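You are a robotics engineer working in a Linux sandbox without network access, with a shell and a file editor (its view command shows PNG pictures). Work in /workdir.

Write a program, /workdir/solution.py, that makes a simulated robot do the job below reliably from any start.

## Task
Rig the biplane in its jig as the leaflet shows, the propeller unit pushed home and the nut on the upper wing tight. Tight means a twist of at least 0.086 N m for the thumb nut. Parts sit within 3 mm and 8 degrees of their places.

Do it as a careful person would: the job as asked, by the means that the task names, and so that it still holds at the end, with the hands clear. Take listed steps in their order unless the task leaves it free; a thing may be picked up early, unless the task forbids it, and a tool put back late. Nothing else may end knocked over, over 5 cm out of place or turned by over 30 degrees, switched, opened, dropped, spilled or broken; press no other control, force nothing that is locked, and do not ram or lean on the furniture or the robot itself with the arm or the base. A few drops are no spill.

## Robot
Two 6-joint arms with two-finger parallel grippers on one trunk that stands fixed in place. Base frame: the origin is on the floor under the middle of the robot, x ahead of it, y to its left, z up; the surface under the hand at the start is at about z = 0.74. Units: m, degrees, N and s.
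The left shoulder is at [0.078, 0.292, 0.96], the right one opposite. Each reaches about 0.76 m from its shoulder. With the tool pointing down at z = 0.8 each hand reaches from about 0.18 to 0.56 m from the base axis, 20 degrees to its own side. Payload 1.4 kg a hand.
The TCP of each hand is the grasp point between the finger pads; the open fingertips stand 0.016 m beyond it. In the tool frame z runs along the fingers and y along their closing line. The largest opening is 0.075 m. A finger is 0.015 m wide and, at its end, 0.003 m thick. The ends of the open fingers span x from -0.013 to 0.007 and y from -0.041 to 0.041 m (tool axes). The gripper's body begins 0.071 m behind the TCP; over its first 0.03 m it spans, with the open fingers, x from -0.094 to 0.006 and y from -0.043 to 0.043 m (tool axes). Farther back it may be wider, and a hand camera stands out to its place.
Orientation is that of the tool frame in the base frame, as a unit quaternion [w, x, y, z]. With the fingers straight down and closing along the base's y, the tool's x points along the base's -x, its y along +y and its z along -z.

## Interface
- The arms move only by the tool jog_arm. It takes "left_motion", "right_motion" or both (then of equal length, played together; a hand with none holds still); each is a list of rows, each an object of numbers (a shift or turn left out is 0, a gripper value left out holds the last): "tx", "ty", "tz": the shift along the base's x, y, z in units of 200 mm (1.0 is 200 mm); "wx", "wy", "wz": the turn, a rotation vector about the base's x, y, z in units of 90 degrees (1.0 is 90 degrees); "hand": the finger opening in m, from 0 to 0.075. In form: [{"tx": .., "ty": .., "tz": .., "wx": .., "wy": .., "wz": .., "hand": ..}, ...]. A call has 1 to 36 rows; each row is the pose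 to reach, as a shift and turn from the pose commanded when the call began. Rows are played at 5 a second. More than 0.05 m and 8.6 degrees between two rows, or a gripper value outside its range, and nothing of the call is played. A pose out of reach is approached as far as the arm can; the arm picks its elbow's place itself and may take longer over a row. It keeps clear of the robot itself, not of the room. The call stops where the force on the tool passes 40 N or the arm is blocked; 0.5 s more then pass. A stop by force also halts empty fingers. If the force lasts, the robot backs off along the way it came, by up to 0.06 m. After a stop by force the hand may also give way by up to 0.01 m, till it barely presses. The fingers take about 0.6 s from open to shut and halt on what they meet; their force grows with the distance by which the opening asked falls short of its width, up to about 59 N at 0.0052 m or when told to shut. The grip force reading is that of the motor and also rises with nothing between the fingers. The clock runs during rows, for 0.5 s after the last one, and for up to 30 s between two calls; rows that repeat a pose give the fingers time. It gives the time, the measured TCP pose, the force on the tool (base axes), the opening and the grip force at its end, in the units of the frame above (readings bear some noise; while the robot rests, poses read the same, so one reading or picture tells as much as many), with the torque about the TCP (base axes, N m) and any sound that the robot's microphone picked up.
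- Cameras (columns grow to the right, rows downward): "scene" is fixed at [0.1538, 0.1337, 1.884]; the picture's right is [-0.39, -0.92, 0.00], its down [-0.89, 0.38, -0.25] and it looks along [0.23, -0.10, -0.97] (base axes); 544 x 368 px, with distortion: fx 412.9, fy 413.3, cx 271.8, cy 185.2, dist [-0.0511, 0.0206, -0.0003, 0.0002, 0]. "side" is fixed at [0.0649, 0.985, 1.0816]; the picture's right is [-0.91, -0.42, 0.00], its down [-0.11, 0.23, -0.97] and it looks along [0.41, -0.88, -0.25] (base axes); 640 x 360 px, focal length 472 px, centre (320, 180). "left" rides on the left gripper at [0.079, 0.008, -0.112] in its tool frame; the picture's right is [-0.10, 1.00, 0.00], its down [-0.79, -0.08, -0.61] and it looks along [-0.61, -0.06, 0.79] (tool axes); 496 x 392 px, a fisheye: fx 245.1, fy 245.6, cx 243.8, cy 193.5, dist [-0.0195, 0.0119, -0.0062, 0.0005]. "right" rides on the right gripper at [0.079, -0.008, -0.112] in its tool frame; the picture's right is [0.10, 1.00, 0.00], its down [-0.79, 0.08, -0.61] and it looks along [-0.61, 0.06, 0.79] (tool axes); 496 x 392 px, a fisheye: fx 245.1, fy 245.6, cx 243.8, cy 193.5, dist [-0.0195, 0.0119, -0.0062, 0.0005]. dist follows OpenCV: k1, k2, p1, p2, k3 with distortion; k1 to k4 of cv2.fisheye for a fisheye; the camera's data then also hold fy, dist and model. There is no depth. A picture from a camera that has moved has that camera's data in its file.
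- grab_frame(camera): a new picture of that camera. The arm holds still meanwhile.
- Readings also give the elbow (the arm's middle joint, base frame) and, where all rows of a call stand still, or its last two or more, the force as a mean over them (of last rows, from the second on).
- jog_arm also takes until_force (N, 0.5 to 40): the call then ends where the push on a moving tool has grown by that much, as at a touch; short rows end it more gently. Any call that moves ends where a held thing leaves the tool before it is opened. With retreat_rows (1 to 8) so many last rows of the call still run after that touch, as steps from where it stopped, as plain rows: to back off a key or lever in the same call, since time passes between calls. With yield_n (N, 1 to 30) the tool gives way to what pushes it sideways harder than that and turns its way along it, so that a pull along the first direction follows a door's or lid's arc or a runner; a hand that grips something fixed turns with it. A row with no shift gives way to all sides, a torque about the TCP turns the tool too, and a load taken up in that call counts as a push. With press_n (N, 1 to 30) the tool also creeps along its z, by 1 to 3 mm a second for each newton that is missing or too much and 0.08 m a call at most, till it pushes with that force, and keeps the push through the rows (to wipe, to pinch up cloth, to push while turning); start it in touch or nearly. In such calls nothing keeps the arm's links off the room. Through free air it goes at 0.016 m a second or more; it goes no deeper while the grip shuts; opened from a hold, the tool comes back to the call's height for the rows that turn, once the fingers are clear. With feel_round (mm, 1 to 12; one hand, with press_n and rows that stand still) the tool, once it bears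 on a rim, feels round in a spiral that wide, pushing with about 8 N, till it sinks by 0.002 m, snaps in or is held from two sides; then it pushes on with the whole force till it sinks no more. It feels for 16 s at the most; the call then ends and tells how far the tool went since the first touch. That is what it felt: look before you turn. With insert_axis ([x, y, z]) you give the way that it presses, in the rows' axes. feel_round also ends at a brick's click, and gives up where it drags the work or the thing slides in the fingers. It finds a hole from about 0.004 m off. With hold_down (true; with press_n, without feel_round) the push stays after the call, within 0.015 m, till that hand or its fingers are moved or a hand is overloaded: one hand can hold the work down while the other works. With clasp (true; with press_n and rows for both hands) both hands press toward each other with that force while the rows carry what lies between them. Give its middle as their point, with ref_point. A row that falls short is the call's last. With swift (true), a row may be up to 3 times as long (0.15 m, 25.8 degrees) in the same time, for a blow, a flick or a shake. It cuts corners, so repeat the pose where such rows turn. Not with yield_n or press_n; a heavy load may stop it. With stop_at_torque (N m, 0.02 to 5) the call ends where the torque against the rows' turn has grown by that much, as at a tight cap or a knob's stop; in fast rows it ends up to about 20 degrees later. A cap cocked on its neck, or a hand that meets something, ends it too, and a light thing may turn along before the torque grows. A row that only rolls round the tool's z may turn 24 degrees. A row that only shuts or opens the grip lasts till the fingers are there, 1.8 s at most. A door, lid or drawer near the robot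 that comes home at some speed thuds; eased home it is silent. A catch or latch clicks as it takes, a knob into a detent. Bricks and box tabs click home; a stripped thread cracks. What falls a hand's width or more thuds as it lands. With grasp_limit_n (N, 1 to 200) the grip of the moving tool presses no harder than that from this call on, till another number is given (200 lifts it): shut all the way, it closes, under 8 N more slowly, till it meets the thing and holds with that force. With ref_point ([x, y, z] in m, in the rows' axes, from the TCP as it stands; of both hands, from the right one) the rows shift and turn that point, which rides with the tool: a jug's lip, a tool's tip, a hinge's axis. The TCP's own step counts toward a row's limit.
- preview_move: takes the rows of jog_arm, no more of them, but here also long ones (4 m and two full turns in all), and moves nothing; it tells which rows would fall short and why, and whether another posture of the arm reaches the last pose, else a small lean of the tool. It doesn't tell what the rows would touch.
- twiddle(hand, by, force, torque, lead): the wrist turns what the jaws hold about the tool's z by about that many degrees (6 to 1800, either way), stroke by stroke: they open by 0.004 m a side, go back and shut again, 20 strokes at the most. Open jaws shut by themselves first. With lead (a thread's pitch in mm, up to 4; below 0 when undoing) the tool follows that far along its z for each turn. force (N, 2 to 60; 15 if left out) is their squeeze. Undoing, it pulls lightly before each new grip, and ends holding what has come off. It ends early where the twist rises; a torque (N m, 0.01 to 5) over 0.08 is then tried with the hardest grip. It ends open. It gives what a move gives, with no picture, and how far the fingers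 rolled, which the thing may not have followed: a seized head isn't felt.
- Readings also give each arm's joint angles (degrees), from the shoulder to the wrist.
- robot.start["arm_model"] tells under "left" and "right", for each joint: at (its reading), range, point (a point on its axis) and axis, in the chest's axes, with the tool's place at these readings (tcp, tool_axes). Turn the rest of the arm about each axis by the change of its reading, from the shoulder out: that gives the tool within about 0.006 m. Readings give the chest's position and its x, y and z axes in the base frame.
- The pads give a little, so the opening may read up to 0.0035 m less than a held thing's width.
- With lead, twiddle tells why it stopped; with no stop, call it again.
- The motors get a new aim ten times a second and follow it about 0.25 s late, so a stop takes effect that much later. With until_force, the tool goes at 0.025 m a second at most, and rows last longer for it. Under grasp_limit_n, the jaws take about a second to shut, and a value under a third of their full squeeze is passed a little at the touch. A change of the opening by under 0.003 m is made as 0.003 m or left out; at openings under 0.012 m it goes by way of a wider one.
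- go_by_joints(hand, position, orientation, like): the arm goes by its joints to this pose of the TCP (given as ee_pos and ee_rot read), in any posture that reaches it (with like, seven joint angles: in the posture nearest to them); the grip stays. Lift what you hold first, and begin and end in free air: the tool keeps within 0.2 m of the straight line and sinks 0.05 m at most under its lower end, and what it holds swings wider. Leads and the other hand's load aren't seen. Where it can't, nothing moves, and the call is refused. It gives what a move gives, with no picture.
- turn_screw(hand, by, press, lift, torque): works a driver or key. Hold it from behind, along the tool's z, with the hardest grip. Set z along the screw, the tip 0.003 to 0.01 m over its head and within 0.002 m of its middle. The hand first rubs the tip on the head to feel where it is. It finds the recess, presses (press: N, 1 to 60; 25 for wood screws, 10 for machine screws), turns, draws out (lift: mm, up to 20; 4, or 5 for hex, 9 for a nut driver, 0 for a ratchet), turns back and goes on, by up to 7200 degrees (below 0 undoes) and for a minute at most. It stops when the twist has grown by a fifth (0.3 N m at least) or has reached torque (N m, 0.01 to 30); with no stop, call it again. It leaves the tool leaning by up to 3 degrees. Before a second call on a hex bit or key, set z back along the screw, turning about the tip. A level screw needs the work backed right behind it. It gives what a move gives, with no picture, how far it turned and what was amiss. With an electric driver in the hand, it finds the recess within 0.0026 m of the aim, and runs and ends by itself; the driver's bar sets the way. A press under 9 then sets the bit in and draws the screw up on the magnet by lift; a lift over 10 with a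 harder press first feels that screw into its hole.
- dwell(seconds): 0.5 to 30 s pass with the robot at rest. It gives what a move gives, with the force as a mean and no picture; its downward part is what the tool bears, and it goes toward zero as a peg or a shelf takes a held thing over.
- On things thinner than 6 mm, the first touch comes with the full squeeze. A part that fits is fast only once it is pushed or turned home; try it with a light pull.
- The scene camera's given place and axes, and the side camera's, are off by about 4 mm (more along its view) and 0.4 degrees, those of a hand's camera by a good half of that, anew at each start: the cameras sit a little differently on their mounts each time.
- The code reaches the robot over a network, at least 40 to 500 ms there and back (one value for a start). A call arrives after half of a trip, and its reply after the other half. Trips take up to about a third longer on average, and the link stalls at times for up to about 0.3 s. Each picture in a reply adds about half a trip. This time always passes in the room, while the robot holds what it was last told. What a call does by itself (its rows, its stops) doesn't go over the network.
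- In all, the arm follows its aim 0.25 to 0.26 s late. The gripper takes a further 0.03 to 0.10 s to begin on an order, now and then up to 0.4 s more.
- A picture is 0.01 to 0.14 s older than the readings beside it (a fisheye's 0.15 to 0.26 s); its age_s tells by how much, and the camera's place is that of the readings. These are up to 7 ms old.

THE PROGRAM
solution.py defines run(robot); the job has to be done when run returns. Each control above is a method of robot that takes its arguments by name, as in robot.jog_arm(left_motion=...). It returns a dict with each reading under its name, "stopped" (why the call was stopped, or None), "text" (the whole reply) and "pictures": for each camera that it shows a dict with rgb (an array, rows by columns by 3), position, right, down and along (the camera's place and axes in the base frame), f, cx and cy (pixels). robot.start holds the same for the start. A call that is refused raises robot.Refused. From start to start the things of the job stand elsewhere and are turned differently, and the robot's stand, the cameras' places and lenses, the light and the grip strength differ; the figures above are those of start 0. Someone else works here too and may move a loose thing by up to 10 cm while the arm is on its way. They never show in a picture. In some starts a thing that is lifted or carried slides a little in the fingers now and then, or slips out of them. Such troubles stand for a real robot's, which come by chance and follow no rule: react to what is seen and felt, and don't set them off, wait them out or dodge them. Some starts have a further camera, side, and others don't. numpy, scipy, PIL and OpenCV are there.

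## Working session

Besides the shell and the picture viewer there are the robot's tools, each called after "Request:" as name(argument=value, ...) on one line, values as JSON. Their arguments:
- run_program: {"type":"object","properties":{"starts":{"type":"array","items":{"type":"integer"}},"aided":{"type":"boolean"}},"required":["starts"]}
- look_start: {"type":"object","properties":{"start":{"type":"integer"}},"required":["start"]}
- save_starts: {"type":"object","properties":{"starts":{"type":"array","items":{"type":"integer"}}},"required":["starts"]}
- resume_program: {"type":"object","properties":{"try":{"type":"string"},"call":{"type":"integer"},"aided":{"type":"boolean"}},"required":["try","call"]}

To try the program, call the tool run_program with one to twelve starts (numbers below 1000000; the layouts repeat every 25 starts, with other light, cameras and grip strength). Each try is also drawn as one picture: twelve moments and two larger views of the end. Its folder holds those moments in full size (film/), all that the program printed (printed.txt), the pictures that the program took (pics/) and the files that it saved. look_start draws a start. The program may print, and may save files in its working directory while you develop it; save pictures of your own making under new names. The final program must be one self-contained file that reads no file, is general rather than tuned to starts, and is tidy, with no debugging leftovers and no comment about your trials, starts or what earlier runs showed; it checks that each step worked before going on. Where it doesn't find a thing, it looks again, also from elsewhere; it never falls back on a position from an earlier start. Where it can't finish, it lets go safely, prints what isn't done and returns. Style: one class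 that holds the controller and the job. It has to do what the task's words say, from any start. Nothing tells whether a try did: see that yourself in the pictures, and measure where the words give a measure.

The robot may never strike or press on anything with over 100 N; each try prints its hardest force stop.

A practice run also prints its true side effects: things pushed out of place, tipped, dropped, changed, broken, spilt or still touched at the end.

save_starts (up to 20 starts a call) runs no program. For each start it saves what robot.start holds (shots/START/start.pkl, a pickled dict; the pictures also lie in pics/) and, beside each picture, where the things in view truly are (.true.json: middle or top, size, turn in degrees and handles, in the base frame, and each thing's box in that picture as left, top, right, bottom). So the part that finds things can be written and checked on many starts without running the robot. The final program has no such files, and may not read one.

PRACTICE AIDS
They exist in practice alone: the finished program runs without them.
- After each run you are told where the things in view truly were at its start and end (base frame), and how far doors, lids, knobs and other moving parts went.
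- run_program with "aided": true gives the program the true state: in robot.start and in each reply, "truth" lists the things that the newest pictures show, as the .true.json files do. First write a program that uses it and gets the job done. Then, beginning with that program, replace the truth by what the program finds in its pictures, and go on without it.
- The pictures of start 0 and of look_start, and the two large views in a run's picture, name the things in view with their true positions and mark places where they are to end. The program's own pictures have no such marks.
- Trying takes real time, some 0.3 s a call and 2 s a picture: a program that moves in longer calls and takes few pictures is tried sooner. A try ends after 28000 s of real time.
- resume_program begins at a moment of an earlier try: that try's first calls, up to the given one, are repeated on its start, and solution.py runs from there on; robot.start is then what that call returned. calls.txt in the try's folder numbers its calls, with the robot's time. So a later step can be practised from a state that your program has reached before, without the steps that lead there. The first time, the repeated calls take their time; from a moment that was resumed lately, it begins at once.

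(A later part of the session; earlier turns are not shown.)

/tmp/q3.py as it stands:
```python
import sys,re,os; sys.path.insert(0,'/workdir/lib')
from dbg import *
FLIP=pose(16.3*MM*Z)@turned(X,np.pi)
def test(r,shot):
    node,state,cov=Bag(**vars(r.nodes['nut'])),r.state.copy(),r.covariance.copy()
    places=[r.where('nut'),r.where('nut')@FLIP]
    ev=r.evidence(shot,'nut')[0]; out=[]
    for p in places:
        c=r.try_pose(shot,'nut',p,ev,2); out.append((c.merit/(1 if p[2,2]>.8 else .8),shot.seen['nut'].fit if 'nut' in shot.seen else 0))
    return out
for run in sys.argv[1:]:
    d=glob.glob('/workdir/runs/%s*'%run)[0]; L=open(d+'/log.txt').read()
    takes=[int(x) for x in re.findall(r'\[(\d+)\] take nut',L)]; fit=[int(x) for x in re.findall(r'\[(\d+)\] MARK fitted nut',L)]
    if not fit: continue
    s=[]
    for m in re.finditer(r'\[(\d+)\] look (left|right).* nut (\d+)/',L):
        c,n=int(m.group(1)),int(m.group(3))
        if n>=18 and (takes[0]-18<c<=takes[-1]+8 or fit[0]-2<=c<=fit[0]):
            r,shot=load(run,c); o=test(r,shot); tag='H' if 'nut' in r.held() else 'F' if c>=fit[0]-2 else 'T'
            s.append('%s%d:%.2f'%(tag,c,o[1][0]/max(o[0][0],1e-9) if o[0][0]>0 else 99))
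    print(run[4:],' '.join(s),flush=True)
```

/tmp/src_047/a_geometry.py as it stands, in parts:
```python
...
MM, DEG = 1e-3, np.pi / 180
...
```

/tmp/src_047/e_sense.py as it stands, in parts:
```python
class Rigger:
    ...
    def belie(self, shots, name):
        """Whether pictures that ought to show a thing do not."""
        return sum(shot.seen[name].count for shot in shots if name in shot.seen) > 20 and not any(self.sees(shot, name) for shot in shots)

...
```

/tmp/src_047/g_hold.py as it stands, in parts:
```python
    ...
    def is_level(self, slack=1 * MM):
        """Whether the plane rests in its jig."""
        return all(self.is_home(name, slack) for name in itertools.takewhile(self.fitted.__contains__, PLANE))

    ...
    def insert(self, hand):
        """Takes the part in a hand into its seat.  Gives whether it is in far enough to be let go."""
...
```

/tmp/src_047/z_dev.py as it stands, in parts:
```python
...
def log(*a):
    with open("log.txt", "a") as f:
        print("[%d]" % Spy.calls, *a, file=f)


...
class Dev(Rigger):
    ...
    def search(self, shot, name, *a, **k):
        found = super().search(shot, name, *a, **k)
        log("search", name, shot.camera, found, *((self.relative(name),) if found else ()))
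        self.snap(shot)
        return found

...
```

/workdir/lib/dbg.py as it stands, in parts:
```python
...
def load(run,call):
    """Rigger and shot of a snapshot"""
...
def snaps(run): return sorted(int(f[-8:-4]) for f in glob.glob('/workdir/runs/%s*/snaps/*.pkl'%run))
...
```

```bash
cd /workdir; export OMP_NUM_THREADS=1 OPENBLAS_NUM_THREADS=1; python3 /tmp/q2.py; grep -E "stroke|stance|TROUBLE" runs/047_start517/log.txt | head -30 | cut -c1-200;  grep -E "stroke|stance|TROUBLE" runs/047_start515/log.txt | head -20 | cut -c1-200
```

```text
start400 l [-25.03  37.91 -10.76  5 stroke dz 0.8 sd 0.2 max 1.2 | open 0.1 sd 0.1 max 0.2 | back -0.4 sd 0.2 | both max 1.4 dj2,3 -0.04 -0.00 tipz -1.6..2.6
start402 r [ 28.57  42.37 -18.08  5 stroke dz -0.5 sd 0.3 max 0.7 | open 0.1 sd 0.1 max 0.2 | back 1.2 sd 0.4 | both max 0.8 dj2,3 0.02 -0.03 tipz -3.0..1.4
start403 l [-23.77  39.9  -13.66  5 stroke dz 1.0 sd 0.2 max 1.3 | open 0.1 sd 0.0 max 0.1 | back -0.5 sd 0.2 | both max 1.4 dj2,3 0.00 -0.06 tipz -0.6..2.9
start404 r [30.84 33.9  -3.56 53.28 stroke dz 0.1 sd 0.2 max 0.5 | open 0.0 sd 0.0 max 0.1 | back 0.4 sd 0.2 | both max 0.5 dj2,3 -0.02 0.01 tipz -2.2..1.1
start405 l [-29.03  27.48   6.14  4 stroke dz 0.7 sd 0.2 max 1.2 | open -0.0 sd 0.1 max 0.2 | back -0.5 sd 0.1 | both max 1.2 dj2,3 -0.03 0.01 tipz -0.4..2.8
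start411 r [ 43.26  43.35 -20.81  5 stroke dz -0.3 sd 0.2 max 0.1 | open 0.1 sd 0.1 max 0.4 | back 1.1 sd 0.2 | both max 0.2 dj2,3 0.04 -0.16 tipz -2.3..1.2
start413 l [-36.16  50.92 -32.97  6 stroke dz 0.5 sd 0.2 max 0.8 | open 0.1 sd 0.1 max 0.3 | back 0.0 sd 0.2 | both max 1.0 dj2,3 -0.03 0.02 tipz -1.8..1.6
start416 r [ 31.7   50.77 -33.45  5 stroke dz -0.3 sd 0.4 max 0.7 | open -0.1 sd 0.3 max 0.5 | back -0.6 sd 0.7 | both max 0.6 dj2,3 0.19 -0.48 tipz -2.4..0.8
start418 l [-28.13  28.61   4.26  4 stroke dz 0.3 sd 0.2 max 0.6 | open 0.0 sd 0.1 max 0.3 | back -0.1 sd 0.2 | both max 0.7 dj2,3 -0.03 0.00 tipz -1.2..2.2
start421 r [ 26.25  45.37 -22.21  6 stroke dz 0.6 sd 0.2 max 1.0 | open 0.0 sd 0.0 max 0.1 | back -0.0 sd 0.1 | both max 1.0 dj2,3 -0.08 0.06 tipz -3.1..1.1
start422 r [ 34.04  47.24 -26.81  5 stroke dz -0.2 sd 0.3 max 0.8 | open 0.0 sd 0.1 max 0.2 | back 0.6 sd 0.4 | both max 0.8 dj2,3 -0.01 -0.06 tipz -2.6..1.2
start424 l [-25.93  38.65 -11.58  5 stroke dz 1.5 sd 0.2 max 2.0 | open 0.0 sd 0.1 max 0.1 | back -1.0 sd 0.2 | both max 2.1 dj2,3 -0.04 -0.01 tipz -2.1..2.9
start501 l [-38.67  44.14 -21.26  6 stroke dz 1.7 sd 0.2 max 2.2 | open 0.0 sd 0.0 max 0.1 | back -1.5 sd 0.1 | both max 2.2 dj2,3 -0.01 -0.04 tipz -0.8..2.7
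start506 l [-36.56  51.71 -34.45  6 stroke dz 1.3 sd 0.5 max 3.1 | open 0.1 sd 0.1 max 0.4 | back -0.7 sd 0.3 | both max 3.2 dj2,3 -0.03 -0.08 tipz -1.8..2.6
start507 r [31.32 32.58 -1.56 50.99 stroke dz -0.0 sd 0.2 max 0.3 | open 0.1 sd 0.1 max 0.2 | back 0.7 sd 0.2 | both max 0.4 dj2,3 0.01 -0.08 tipz -2.4..1.6
start508 l [-35.27  56.36 -43.09  7 stroke dz 0.9 sd 0.2 max 1.4 | open 0.0 sd 0.0 max 0.1 | back -0.5 sd 0.1 | both max 1.5 dj2,3 0.05 -0.20 tipz -0.9..2.0
start510 l [-33.12  34.79  -5.39  5 stroke dz 1.0 sd 0.2 max 1.4 | open 0.0 sd 0.1 max 0.2 | back -0.6 sd 0.1 | both max 1.4 dj2,3 -0.01 -0.05 tipz -1.5..2.8
start511 r [ 43.23  43.75 -21.9   5 stroke dz -0.4 sd 0.2 max 0.0 | open -0.0 sd 0.1 max 0.1 | back 1.7 sd 0.3 | both max 0.0 dj2,3 -0.01 -0.13 tipz -3.3..1.3
start512 r [ 33.34  51.99 -34.71  6 stroke dz -0.8 sd 0.2 max -0.5 | open 0.0 sd 0.1 max 0.2 | back 1.5 sd 0.2 | both max -0.4 dj2,3 -0.02 0.00 tipz -2.7..1.0
start515 l [-30.85  45.4  -23.19  5 stroke dz 1.6 sd 1.4 max 7.5 | open 0.0 sd 0.2 max 0.3 | back -1.2 sd 0.2 | both max 7.8 dj2,3 -0.01 -0.07 tipz 0.0..4.8
start517 r [ 39.01  56.97 -44.92  6 stroke dz 2.1 sd 2.0 max 5.1 | open 0.6 sd 1.0 max 3.3 | back -0.8 sd 2.1 | both max 7.7 dj2,3 0.01 -0.53 tipz -2.1..4.3
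start519 l [-32.93  35.96  -6.91  5 stroke dz 0.2 sd 0.3 max 0.7 | open 0.0 sd 0.1 max 0.1 | back 0.1 sd 0.2 | both max 0.8 dj2,3 -0.01 -0.05 tipz -2.3..2.5
start520 r [ 28.75  39.03 -12.66  5 stroke dz -0.3 sd 0.2 max 0.1 | open 0.1 sd 0.1 max 0.3 | back 0.9 sd 0.2 | both max 0.2 dj2,3 -0.02 -0.06 tipz -2.9..1.3
[423] TROUBLE the fin didn't go in
[898] stance right [ 39.01  56.97 -44.92  67.06  -1.82  16.5 ]
[907] MARK stance clock 1602.7 cpu 268 23:31:11
[910] stroke 17 twist 0.030 width 18.6 nut [ 0.21  0.19 -0.52] tip [-0.51  1.34 -1.6 ]
[916] stroke 17 twist -0.007 width 18.9 nut [-0.04  0.19 -0.66] tip [-0.72  0.89  0.47]
[923] stroke 17 twist 0.013 width 18.9 nut [-0.02  0.08 -0.87] tip [ 0.12 -0.06 -1.25]
[929] stroke 17 twist 0.039 width 18.3 nut [ 0.02  0.07 -0.99] tip [ 0.21  0.17 -2.12]
[935] stroke 17 twist 0.050 width 19.2 nut [-0.01  0.04 -1.13] tip [1.21 0.28 0.03]
[943] stroke 17 twist 0.017 width 18.3 nut [-0.03  0.02 -1.28] tip [2.12 1.34 3.  ]
[952] stroke 17 twist 0.016 width 19.2 nut [-0.04  0.02 -1.28] tip [-1.79  2.5   4.35]
[959] stroke 17 twist 0.012 width 19.2 nut [-0.04  0.03 -1.27] tip [0.39 4.97 3.83]
[970] stroke 17 twist 0.009 width 18.3 nut [-0.04  0.03 -1.28] tip [-7.06 -2.67  3.81]
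[982] stroke 17 twist 15.086 width 0.0 nut [-0.04  0.03 -1.28] tip [-2.71  1.15  0.54]
[984] TROUBLE the fingers lost the nut
[1096] TROUBLE the propeller wasn't found
[1166] TROUBLE the propeller wasn't found
[1248] TROUBLE the fuselage wasn't found
[1319] TROUBLE the fuselage wasn't found
[1406] TROUBLE the fuselage wasn't found
[1465] TROUBLE the fuselage wasn't found
[1556] TROUBLE the fuselage wasn't found
[1627] TROUBLE the fuselage wasn't found
[1689] TROUBLE the fuselage wasn't found
[440] TROUBLE the propeller isn't home
[859] stance left [-30.85  45.4  -23.19  59.69   3.47 -17.38]
[870] MARK stance clock 1865.3 cpu 279 23:33:13
[873] stroke 17 twist 0.012 width 18.9 nut [-0.09 -0.09 -0.37] tip [-0.76  1.47  0.01]
[879] stroke 17 twist 0.000 width 18.7 nut [-0.09 -0.18 -0.48] tip [-0.33  1.42  0.62]
[885] stroke 17 twist 0.000 width 19.2 nut [-0.24 -0.16 -0.68] tip [-0.37  0.39  1.24]
[891] stroke 17 twist 0.026 width 18.1 nut [-0.25 -0.2  -0.84] tip [0.03 0.61 2.  ]
[902] stroke 17 twist 0.007 width 19.3 nut [-0.26 -0.2  -1.06] tip [1.5  1.09 4.81]
[912] stroke 17 twist 0.046 width 18.6 nut [-0.26 -0.2  -1.06] tip [-0.67  3.59  1.18]
[918] stroke 17 twist -0.006 width 18.7 nut [-0.26 -0.2  -1.06] tip [-0.1   1.94  1.41]
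[929] stroke 17 twist 0.020 width 19.3 nut [-0.26 -0.2  -1.06] tip [-0.43  3.    1.39]
[940] stroke 17 twist 0.055 width 18.1 nut [-0.26 -0.2  -1.06] tip [-0.74  2.94  1.65]
[945] stroke 17 twist 0.052 width 19.3 nut [-0.26 -0.2  -1.06] tip [-1.    3.86  1.22]
[953] stroke 17 twist 0.048 width 18.9 nut [-0.43  0.29 -0.43] tip [-0.72  3.15  0.35]
[959] stroke 17 twist 0.037 width 18.1 nut [-0.06  0.56 -0.01] tip [-1.37  4.86  0.41]
[964] stroke 17 twist 0.019 width 19.3 nut [-0.11  1.15  0.35] tip [-2.21  5.12  0.52]
[970] stroke 17 twist 0.020 width 19.1 nut [-0.51  2.62  1.1 ] tip [-1.58  5.11  0.95]
[976] stroke 17 twist 0.026 width 18.1 nut [-0.24  3.    1.5 ] tip [-1.25  5.07  1.03]
[982] stroke 17 twist 0.062 width 19.5 nut [-0.02  3.5   1.67] tip [-0.98  4.31  0.87]
[990] stroke 17 twist 0.045 width 18.7 nut [0.21 3.56 1.61] tip [-0.97  4.79  0.96]
```

```bash
cd /workdir; cat /tmp/q1.py; grep -E "stroke|stance|TROUBLE" runs/047_start501/log.txt | head -30 | cut -c1-200
```

```text
import sys; sys.path.insert(0,'/workdir/lib')
from dbg import *
run,hand,a,b=sys.argv[1],sys.argv[2],int(sys.argv[3]),int(sys.argv[4])
np.set_printoptions(precision=1,suppress=True,linewidth=200)
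for c,k,kw,rep in replies(run):
    if a<=c<=b:
        if k=='grab_frame':
            t={x['name']:x for x in rep.get('truth',[])}
            print(c,'pic',kw['camera'],*[(n[:4],np.array(t[n]['centre'])*1000) for n in ('thumb nut','fuselage','lower wing') if n in t])
        else:
            rows=kw.get(hand+'_motion',[])
            print(c,k,len(rows),'q',np.delete(rep[hand+'_joint angles'],2),'p',np.array(rep[hand+'_ee_pos'])*1000,'w %.1f'%(rep[hand+'_gripper_width']*1000),'F',np.array(rep[hand+'_wrist_force']),rep['stopped'] or '')
[452] TROUBLE there is no way to the seat of the pylon
[785] stance left [-38.67  44.14 -21.26  61.92   5.14 -28.18]
[792] MARK stance clock 1467.9 cpu 251 23:27:02
[796] stroke 17 twist 0.082 width 19.0 nut [ 0.46 -0.2  -0.47] tip [ 1.02  0.16 -0.79]
[803] stroke 17 twist 0.067 width 18.8 nut [ 0.52 -0.26 -0.51] tip [ 0.54 -0.71 -0.15]
[810] stroke 17 twist 0.054 width 18.2 nut [ 0.43 -0.21 -0.64] tip [ 0.06 -0.76  0.24]
[816] stroke 17 twist 0.069 width 19.3 nut [ 0.29 -0.22 -0.79] tip [-0.92 -1.32  0.69]
[822] stroke 17 twist 0.062 width 18.5 nut [ 0.21 -0.31 -0.99] tip [-1.   -0.29  0.99]
[828] stroke 17 twist 0.047 width 19.0 nut [ 0.19 -0.19 -1.12] tip [-0.63 -0.4   1.51]
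[835] stroke 17 twist 0.088 width 18.8 nut [ 0.26 -0.25 -1.31] tip [ 0.41 -1.15  1.81]
[841] stroke 17 twist 0.071 width 18.2 nut [ 0.31 -0.25 -1.59] tip [-0.33 -0.11  1.72]
[849] stroke 17 twist 0.061 width 19.3 nut [ 0.32 -0.3  -1.86] tip [-0.21 -1.66  2.3 ]
[860] stroke 17 twist 0.040 width 18.5 nut [ 0.33 -0.36 -2.07] tip [ 0.04 -0.97  2.37]
[868] stroke 17 twist 0.088 width 19.0 nut [ 0.38 -0.33 -2.24] tip [-0.24 -1.31  0.05]
[875] stroke 17 twist 0.058 width 18.8 nut [ 0.38 -0.29 -2.38] tip [ 0.12 -1.44  0.4 ]
[881] stroke 17 twist 0.090 width 18.2 nut [ 0.43 -0.25 -2.57] tip [ 0.22 -1.38  0.81]
[887] stroke 17 twist 0.056 width 19.3 nut [ 0.35 -0.16 -2.83] tip [-0.96 -0.43  1.19]
[894] stroke 17 twist 0.051 width 18.5 nut [ 0.35 -0.24 -2.97] tip [-0.2  -0.76  1.59]
[900] stroke 17 twist 0.050 width 19.0 nut [ 0.36 -0.23 -3.17] tip [-0.67 -1.04  1.82]
[911] stroke 17 twist 0.051 width 18.8 nut [ 0.25 -0.18 -3.33] tip [-0.64 -1.55  2.63]
[918] stroke 17 twist 0.062 width 17.9 nut [ 0.31 -0.19 -3.46] tip [ 0.21 -1.62  2.35]
[929] stroke 17 twist 0.041 width 19.3 nut [ 0.37 -0.2  -3.77] tip [-0.21 -1.67  2.74]
[936] stroke 17 twist 0.105 width 18.2 nut [ 0.29 -0.29 -4.07] tip [-0.75 -0.72  1.34]
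[942] stroke 25 twist 0.192 width 17.9 nut [ 0.31 -0.3  -4.3 ] tip [-0.18 -0.09  1.07]
[950] stroke 25 twist 0.299 width 17.9 nut [ 0.33 -0.3  -4.36] tip [ 0.07 -0.37  1.2 ]
[958] stroke 25 twist 0.348 width 17.9 nut [ 0.35 -0.2  -4.46] tip [-0.15 -0.62  2.19]
```

```bash
cd /workdir; grep -n "ready nut" runs/047_start507/log.txt; awk '/MARK ready nut/{f=1} f{print; n++} n>60{exit}' runs/047_start507/log.txt | grep -v nudge | cut -c1-190; for r in runs/04[67]_*; do echo -n "$(basename $r) "; grep "confirm nut" $r/log.txt | head -1 | cut -c1-120; done
```

```text
825:[814] MARK ready nut clock 1422.9 cpu 264 23:28:25
[814] MARK ready nut clock 1422.9 cpu 264 23:28:25
[815] look right q 0.58 jig 25/0.62 LW 35/0.55 tai 18/0.77 fin 15/0.60 LS 7/0.24 RS 83/0.62 UW 67/0.65 fus 99/0.60 pro 50/0.34 pyl 25/0.59 nut 28/0.13
[816] look left q 0.58 jig 61/0.58 LW 42/0.41 tai 36/0.61 fin 13/0.81 LS 7/0.57 UW 75/0.83 fus 74/0.33 pro 50/0.45 pyl 5/0.24 nut 9/0.75
[816]     miss 5.55 gaps [-3.09 -0.89 12.36] rot [-2.6   1.51  0.47] doubt 0.76
[819] look right q 0.60 jig 22/0.72 LW 32/0.54 tai 15/0.63 fin 15/0.66 LS 4/0.22 RS 94/0.59 UW 56/0.75 fus 103/0.65 pro 53/0.37 pyl 27/0.59 nut 7/0.20
[820] look left q 0.58 jig 61/0.58 LW 42/0.38 tai 30/0.62 fin 13/0.83 LS 7/0.46 UW 74/0.84 fus 75/0.34 pro 50/0.47 pyl 5/0.26 nut 9/0.69
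[820]     miss 0.70 gaps [ 2.5   1.28 13.84] rot [-0.47 -0.98 -0.03] doubt 0.74
[821]   swing lead 1.70 [ 0.01  0.22  0.01  0.09 -0.03 -0.02] sunk 1.68
[822]   swing lead 2.00 [-0.02  0.99 -0.03  0.08 -0.03 -0.1 ] sunk 6.28
[824] look right q 0.59 jig 33/0.64 LW 50/0.44 tai 12/0.60 fin 22/0.75 RS 102/0.65 UW 56/0.73 fus 111/0.57 pro 59/0.47 pyl 26/0.61 nut 4/0.33
[825] look left q 0.58 jig 60/0.62 LW 42/0.39 tai 39/0.61 fin 13/0.84 LS 7/0.46 UW 73/0.83 fus 72/0.34 pro 49/0.47 pyl 5/0.28 nut 10/0.75
[825]     miss 0.57 gaps [0.88 0.78 7.68] rot [-1.19  0.04 -0.03] doubt 0.73
[827] look right q 0.58 jig 35/0.59 LW 55/0.45 tai 13/0.59 fin 13/0.67 RS 101/0.61 UW 57/0.69 fus 115/0.60 pro 57/0.48 pyl 26/0.65
[828] look left q 0.58 jig 59/0.62 LW 41/0.39 tai 39/0.60 fin 12/0.83 LS 7/0.46 UW 73/0.84 fus 71/0.33 pro 48/0.45 pyl 5/0.27 nut 9/0.77
[828]     miss 0.48 gaps [0.7  0.23 6.02] rot [-1.94  0.05 -0.  ] doubt 0.72
[830] look right q 0.58 jig 34/0.54 LW 55/0.43 tai 11/0.61 fin 19/0.74 RS 106/0.62 UW 57/0.69 fus 117/0.60 pro 58/0.49 pyl 26/0.64
[831] look left q 0.57 jig 59/0.60 LW 41/0.35 tai 39/0.61 fin 12/0.83 LS 7/0.45 UW 73/0.83 fus 71/0.32 pro 48/0.44 pyl 5/0.26 nut 9/0.78
[831]     miss 0.42 gaps [0.39 0.25 5.97] rot [-1.86  0.21 -0.03] doubt 0.71
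[832]   swing lead 1.70 [ 0.07  0.07 -0.02  0.06 -0.02 -0.03] sunk 0.60
[833]   swing lead 2.00 [ 0.02  0.64 -0.03  0.05 -0.03 -0.03] sunk 4.02
[834]   swing lead 2.30 [ 0.06  0.89 -0.    0.08 -0.01 -0.11] sunk 5.73
[836] look right q 0.59 jig 35/0.56 LW 75/0.43 tai 10/0.62 fin 20/0.75 RS 98/0.62 UW 56/0.70 fus 134/0.65 pro 61/0.49 pyl 24/0.60
[837] look left q 0.57 jig 59/0.55 LW 41/0.38 tai 43/0.59 fin 12/0.84 LS 6/0.44 UW 72/0.83 fus 72/0.31 pro 48/0.48 pyl 5/0.32 nut 10/0.74
[837]     swung gaps [-1.19 -0.19  0.48] rot [-2.22  1.17 -0.04] doubt 0.71
[837] MARK entered nut clock 1445.8 cpu 269 23:29:03
[837] MARK inserted nut clock 1445.8 cpu 269 23:29:03
[840] look right q 0.57 jig 29/0.47 LW 83/0.43 tai 17/0.42 fin 6/0.83 RS 75/0.58 UW 88/0.70 fus 110/0.68 pro 41/0.46 pyl 21/0.52 nut 9/0.07
[841] refit nut 0.17 -> 0.66 [-0.55  0.26 -7.75  2.08 -1.65 -5.95]
[841] look left q 0.59 jig 65/0.60 LW 41/0.35 tai 43/0.62 fin 12/0.84 LS 6/0.48 UW 77/0.81 fus 72/0.34 pro 48/0.48 pyl 5/0.31 nut 30/0.66
[841]     confirm nut gaps [-1.66  0.06 -7.22] rot [-0.05 -0.3  -6.03] doubt 2.47
[841] MARK fitted nut clock 1450.6 cpu 271 23:29:09
[841] stance right [31.32 32.58 -1.56 50.99 -1.01 15.86]
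[846] look right q 0.68 jig 78/0.72 tai 40/0.72 fin 28/0.77 RS 4/0.38 UW 72/0.75 fus 99/0.57 pro 53/0.74 nut 29/0.56
[848] settle right True [ 0.17 -0.36 -1.01  0.06  0.26 -0.04] in 2
[848] MARK stance clock 1476.8 cpu 272 23:29:23
[849] refit right strut 0.25 -> 0.65 [ 0.09 -0.06 -0.04 -0.62 -1.04 -0.94]
[849] look right q 0.65 jig 77/0.68 tai 52/0.70 fin 28/0.76 RS 5/0.65 UW 64/0.71 fus 107/0.55 pro 65/0.73 nut 30/0.50
[851] stroke 17 twist -0.035 width 18.4 nut [-0.91 -0.76 -7.81] tip [-0.58  0.04 -1.15]
[854] look right q 0.66 jig 78/0.68 tai 51/0.69 fin 27/0.77 UW 65/0.73 fus 108/0.55 pro 62/0.71 nut 30/0.57 RS 8/0.38
[858] stroke 17 twist 0.030 width 18.6 nut [-0.5  -0.48 -7.62] tip [ 0.44  0.04 -0.17]
[861] look right q 0.67 jig 77/0.70 tai 50/0.70 fin 28/0.76 UW 64/0.77 fus 106/0.55 pro 64/0.72 nut 30/0.55 RS 8/0.56
[865] stroke 17 twist -0.035 width 18.8 nut [-0.52 -0.28 -7.74] tip [ 0.15 -0.56  1.04]
[868] look right q 0.66 jig 76/0.68 tai 49/0.69 fin 28/0.76 UW 65/0.74 fus 105/0.55 pro 64/0.72 nut 30/0.56 RS 7/0.45
[875] stroke 17 twist 0.014 width 17.9 nut [-0.76 -0.19 -7.99] tip [ 0.02  0.09 -1.43]
[878] look right q 0.66 jig 77/0.69 tai 50/0.68 fin 28/0.75 UW 64/0.74 fus 108/0.53 pro 63/0.73 nut 30/0.55 RS 7/0.45
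[881] stroke 17 twist -0.018 width 19.2 nut [-0.38 -0.04 -8.04] tip [-0.01 -0.47 -0.75]
[884] look right q 0.67 jig 77/0.68 tai 49/0.72 fin 28/0.76 UW 64/0.73 fus 106/0.55 pro 63/0.74 nut 30/0.55 RS 7/0.48
[887] stroke 17 twist 0.014 width 17.9 nut [-0.24  0.12 -8.13] tip [-0.58  0.02  0.55]
046_start400 [821]     confirm nut gaps [ 0.26  0.05 -0.59] rot [-0.46  0.83 -0.19] doubt 0.49
046_start402 [955]     confirm nut gaps [ 0.32  0.68 -0.41] rot [ 0.93 -1.02 -0.58] doubt 0.48
046_start403 [753]     confirm nut gaps [ 0.04  0.2  -0.81] rot [ 0.46  1.09 -0.41] doubt 0.50
046_start404 [1085]     confirm nut gaps [-0.3  -0.06 -0.71] rot [-0.62  1.32  0.86] doubt 0.49
046_start405 [663]     confirm nut gaps [ 0.51 -0.09 -0.47] rot [-1.06  0.23  0.81] doubt 0.49
046_start411 [1009]     confirm nut gaps [ 0.43  0.58 -5.86] rot [0.43 0.5  0.05] doubt 0.61
046_start413 [674]     confirm nut gaps [ 0.11 -1.14 -1.36] rot [-0.15  0.33 -0.31] doubt 1.05
046_start416 [741]     confirm nut gaps [-0.14 -0.15 -0.7 ] rot [-0.46  0.73  0.07] doubt 0.48
046_start418 [711]     confirm nut gaps [ 0.3   0.14 -0.23] rot [-0.79 -0.16 -0.44] doubt 0.52
046_start421 [1563]     confirm nut gaps [ 0.57  0.07 -0.72] rot [ 0.21  1.98 -0.14] doubt 0.53
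046_start422 [1658]     confirm nut gaps [ 0.16 -0.56 -0.56] rot [-0.65  1.59 -0.49] doubt 1.06
046_start424 [992]     confirm nut gaps [ 0.17 -0.3  -0.49] rot [-0.21  0.62 -0.97] doubt 0.46
047_start501 [785]     confirm nut gaps [ 0.37 -0.22 -0.52] rot [-0.08  0.63  1.24] doubt 0.54
047_start506 [751]     confirm nut gaps [ 0.03 -0.38 -0.39] rot [-1.7   0.48  0.5 ] doubt 0.50
047_start507 [841]     confirm nut gaps [-1.66  0.06 -7.22] rot [-0.05 -0.3  -6.03] doubt 2.47
047_start508 [723]     confirm nut gaps [-0.11 -0.45 -0.61] rot [-0.81  1.44  1.31] doubt 0.50
047_start510 [748]     confirm nut gaps [ 0.12  0.01 -0.37] rot [-0.2   0.57  1.1 ] doubt 0.44
047_start511 [837]     confirm nut gaps [ 0.5   0.08 -0.32] rot [ 0.23 -2.5  -1.17] doubt 0.49
047_start512 [736]     confirm nut gaps [ 0.04 -0.2  -0.56] rot [-0.2   0.39 -0.76] doubt 0.52
047_start514 047_start515 [859]     confirm nut gaps [-0.41 -0.25 -0.69] rot [0.33 0.1  0.02] doubt 0.55
047_start517 [898]     confirm nut gaps [ 0.33  0.08 -0.56] rot [-0.41  0.01  0.47] doubt 0.46
047_start519 [728]     confirm nut gaps [-0.04  0.09 -0.55] rot [ 0.1   0.48 -0.3 ] doubt 0.48
047_start520 [719]     confirm nut gaps [ 0.62  0.16 -0.6 ] rot [ 0.24  0.45 -1.88] doubt 1.02
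```

```bash
cd /workdir; cat > /tmp/q5.py <<'E'
import sys,re,os; sys.path.insert(0,'/workdir/lib')
from dbg import *
for d in sorted(glob.glob('/workdir/runs/04[67]_*')):
    run=os.path.basename(d); L=open(d+'/log.txt').read()
    m=re.search(r'\[(\d+)\] MARK stance',L)
    if not m: continue
    a=int(m.group(1)); cs=[int(x) for x in re.findall(r'\[(\d+)\] stroke',L)]; b=cs[min(len(cs)-1,26)]
    out=[]; worst=0
    for c in snaps(run):
        if a<c<b:
            r,shot=load(run,c)
            fl=''.join(k for k,n in (('N','nut'),('U','upper wing'),('F','fuselage')) if r.belie([shot],n))+('L' if not r.is_level(1.5*MM) else '')
            out.append(fl or '.')
    print(run[4:],' '.join(out),flush=True)
E
export OMP_NUM_THREADS=1 OPENBLAS_NUM_THREADS=1; python3 /tmp/q5.py
```

```text
start400 . . . . . . . . . . . . . . . . . . . . . . .
start402 . . . . . . . . . . . . . . . . . . . . . .
start403 . . . . . . . . . . . . . . . . . . . . . . . . . . .
start404 . . . . . . . . . . . . . . . . . . . . . .
start405 . . . . . . . . . . . . . . . . . . . . . .
start411 . . . . . . . . . . . . . . . . . . . . . . . . . . .
start413 . . . . . . . . . . . . . . . . . . . . . . . . . . .
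start416 . . . . . . . . . . . . . . . . . . . . . .
start418 . . . . . . . . . . . . . . . . . . . . . .
start421 . . . . . . . . . . . . . . . . . . . . . . . . . . . . . .
start422 . . . . . . . . . . . . . . . . . . . . . .
start424 . . . . . . . . . . . . . . . . . . . . .
start501 . . . . . . . . . . . . . . . . . . . . . . .
start506 . . . . . . . . . . . . . . . . . . . . . . .
start507 . . . . . . . . . . . . . . . . . . . . . . . . . . .
start508 . . . . . . . . . . . . . . . . . . . . . . .
start510 . . . . . . . . . . . . . . . . . . . . . . . . .
start511 . . . . . . . . . . . . . . . . . . . . . . .
start512 . . . . . . . . . . . . . . . . . . . . . . .
start515 . . . . . NUF NUF NUF NUF NUF F NF NF F F F F F F F F F F F F F F
start517 . . . . . . NL NUL NL NUFL
start519 . . . . . . . . . . . . . . . . . . . . . . .
start520 . . . . . . . . . . . . . . . . . . . . . . .
```

```bash
cd /workdir; awk '/MARK inserted nut/{f=1} f{print; n++} n>24{exit}' runs/046_start411/log.txt | grep -v nudge | cut -c1-190; grep -E "stroke|TROUB|MARK (tight|end)" runs/046_start411/log.txt | tail -5 | cut -c1-150
```

```text
[1005] MARK inserted nut clock 1686.9 cpu 299 20:50:01
[1008] look left q 0.75 jig 42/0.67 LW 18/0.67 tai 20/0.80 fin 7/0.85 LS 5/0.80 RS 3/0.49 UW 90/0.77 fus 69/0.72 pro 31/0.81 nut 30/0.69
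[1009] look right q 0.61 jig 58/0.55 LW 79/0.60 tai 24/0.61 fin 13/0.66 LS 3/0.53 RS 12/0.46 UW 90/0.82 fus 75/0.45 pro 34/0.68 pyl 3/0.65 nut 18/0.19
[1009]     confirm nut gaps [ 0.43  0.58 -5.86] rot [0.43 0.5  0.05] doubt 0.61
[1009] MARK fitted nut clock 1691.5 cpu 300 20:50:08
[1009] stance right [ 43.26  43.35 -20.81  55.48  -4.25  32.57]
[1015] refit nut 0.24 -> 0.63 [-0.93 -1.14 -1.36  0.23 -0.42  0.01]
[1015] look right q 0.60 jig 75/0.70 tai 40/0.57 fin 29/0.72 RS 5/0.22 UW 58/0.81 fus 93/0.52 pro 52/0.75 nut 33/0.63
[1017] settle right True [ 0.09  0.79  0.69 -0.21 -0.35  0.27] in 2
[1017] MARK stance clock 1718.8 cpu 302 20:50:38
[1018] look right q 0.63 jig 72/0.69 LW 5/0.58 tai 47/0.47 fin 30/0.70 RS 6/0.57 UW 58/0.79 fus 103/0.52 pro 66/0.74 nut 33/0.57
[1021] stroke 16 twist 0.034 width 17.8 nut [-0.65 -0.67 -7.81] tip [-1.2   0.27 -2.34]
[1024] look right q 0.62 jig 73/0.70 LW 5/0.30 tai 46/0.47 fin 30/0.73 RS 8/0.73 UW 60/0.75 fus 104/0.52 pro 61/0.72 nut 33/0.48
[1028] stroke 16 twist 0.057 width 18.9 nut [-0.26 -0.26 -7.78] tip [ 0.34 -0.35 -1.29]
[1031] look right q 0.61 jig 75/0.66 LW 5/0.37 tai 46/0.48 fin 30/0.72 RS 8/0.80 UW 60/0.75 fus 104/0.51 pro 61/0.73 nut 33/0.53
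[1035] stroke 16 twist 0.036 width 19.1 nut [-0.13  0.04 -7.86] tip [ 0.78 -0.45 -0.36]
[1038] look right q 0.63 jig 70/0.74 LW 5/0.41 tai 46/0.53 fin 30/0.74 RS 8/0.82 UW 59/0.77 fus 104/0.50 pro 66/0.74 nut 33/0.55
[2845] stroke 20 twist -0.039 width 18.9 nut [ 1.02  0.   -9.54] tip [-0.16  2.29  1.96]
[2856] stroke 20 twist -0.052 width 17.8 nut [ 0.94  0.13 -9.38] tip [-0.02  2.23  3.03]
[2863] stroke 20 twist -0.029 width 19.1 nut [ 0.92  0.08 -9.47] tip [ 0.66  1.64 -0.51]
[2866] TROUBLE the nut isn't tight
[2867] MARK end clock 6596.0 cpu 449 22:27:26
```

```bash
cd /workdir; export OMP_NUM_THREADS=1 OPENBLAS_NUM_THREADS=1; grep -E "(search|inspect|plan|take|put_down) nut" runs/046_start411/log.txt | cut -c1-170;  grep -E "(search|inspect|plan|take|put_down) nut" runs/047_start507/log.txt | cut -c1-170; python3 /tmp/q3.py 046_start411 047_start507; grep -E "(search|inspect|plan|take|put_down) nut" runs/047_start511/log.txt | cut -c1-170
```

```text
[3] search nut scene True [  67.63 -291.28    9.78  153.46   -0.     90.01]
[58] search nut right True [  70.44 -281.33   -0.44   19.19    0.18    0.62]
[62] inspect nut True [  70.74 -282.59    1.26   21.4    -3.15   -0.48] doubt 0.9
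[62] plan nut right seat 0.9 lean 2 2 at [ 0.    0.   11.04] 3.9s
[711] search nut right True [  72.94 -280.56   -0.09  -37.49   -4.26    6.37]
[715] inspect nut True [  70.61 -281.04   -2.23  -49.57   -1.23    9.83] doubt 3.0
[715] plan nut right seat 3.1 lean 4 5 at [ 0.   0.  11.2] 3.6s
[728] take nut True width 17.5 force 27.8 off plan [ 0.07 -2.53 -6.31 15.54 -2.14  0.29]
[909] put_down nut True [-114.64  194.76   -4.82  175.26    2.17    3.19]
[913] search nut left True [-114.01  192.58   -3.61 -178.01    0.69    3.32]
[915] inspect nut True [-113.88  193.21   -3.4  -176.38    0.41    3.19] doubt 0.9
[915] plan nut left seat 2.7 lean 0 3 at [ 0.   0.  11.2] 4.1s
[917] inspect nut True [-114.09  193.12   -3.42 -175.56   -0.16    3.32] doubt 0.9
[917] plan nut left seat 2.7 lean 1 4 at [ 0.    0.   11.19] 4.3s
[927] take nut True width 18.9 force 29.3 off plan [ 0.22 -0.56 -0.16  1.65  0.03 -0.03]
[3] search nut scene True [ -99.67 -237.58    9.78  134.81   -0.     90.  ]
[57] search nut right True [-103.08 -237.54    9.67  120.59    1.97   91.03]
[59] inspect nut True [-103.   -237.35    9.12  120.2     2.09   89.4 ] doubt 0.8
[59] plan nut right seat 5.1 lean 7 77 at [0.   0.   9.95] 3.2s
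[796] inspect nut True [-103.57 -233.9     9.36  102.74    3.65   82.51] doubt 1.3
[796] plan nut right seat 4.2 lean 4 82 at [ 0.    0.   10.74] 3.2s
[807] take nut True width 17.9 force 29.0 off plan [ 0.02  0.1  -1.06  0.08 -0.84  0.43]
start411 T711:0.77 T714:0.56 T715:0.81 T720:0.66 T722:1.12 T725:0.31 H728:1.33 H730:0.98 H733:0.55 H735:0.61 H738:0.41 H742:0.48 H745:0.76 H748:0.64 H755:1.17 H759:0.96 H762:0.66 H766:1.07 H769:1.15 H773:0.69 H776:1.03 H779:1.00 H782:1.08 H794:0.81 H798:0.64 H801:0.91 H804:0.67 H808:0.62 H811:0.75 H822:0.58 H826:0.44 H829:0.97 H834:1.03 H837:0.57 H840:0.73 H843:0.84 H846:1.19 H849:1.09 H854:1.13 H857:0.87 H861:1.20 H864:1.44 H868:2.59 H871:2.12 H875:1.92 H878:2.69 H890:99.00 H897:1.40 H899:99.00 T909:5.35 T913:2.36 T915:3.02 T917:0.81 T920:2.77 T922:3.39 T924:1.90 H927:6.37 H929:2.87 H932:3.62 H935:3.43 F1008:3.51 F1009:2.72
start507 T794:2.49 T796:4.35 T799:3.07 T801:2.89 T804:5.38 H807:1.49 H810:99.00 H813:99.00 H815:99.00 F841:1.67
[3] search nut scene True [  64.86 -286.44    9.78  138.37    0.     90.03]
[56] search nut right True [  70.27 -290.23   10.16 -176.83    0.01   89.96]
[56] inspect nut True [  70.72 -290.26   10.09 -174.05    0.03   90.04] doubt 1.3
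[56] plan nut right seat 3.5 lean 32 45 at [0.   0.   7.78] 3.7s
[763] inspect nut True [  71.09 -290.9     8.98 -172.65   -1.14   88.4 ] doubt 0.4
[763] plan nut right spot 49.2 lean 7 3 at [0.   0.   9.01] 9.2s
[774] take nut True width 17.7 force 29.2 off plan [-0.43 -0.76  0.31  2.59  0.28 -0.61]
[784] put_down nut True [  13.95 -305.63   15.46   15.6    -0.99   94.6 ]
[787] search nut right True [  13.55 -304.79   14.87   14.86   -0.05   89.97]
[787] inspect nut True [  13.36 -304.91   14.89   15.73   -0.12   90.09] doubt 1.3
[787] plan nut right seat 2.6 lean 24 64 at [0.  0.  8.3] 3.5s
[800] take nut True width 17.7 force 28.7 off plan [ 0.06  0.04 -0.37  2.2   0.62 -0.43]
```

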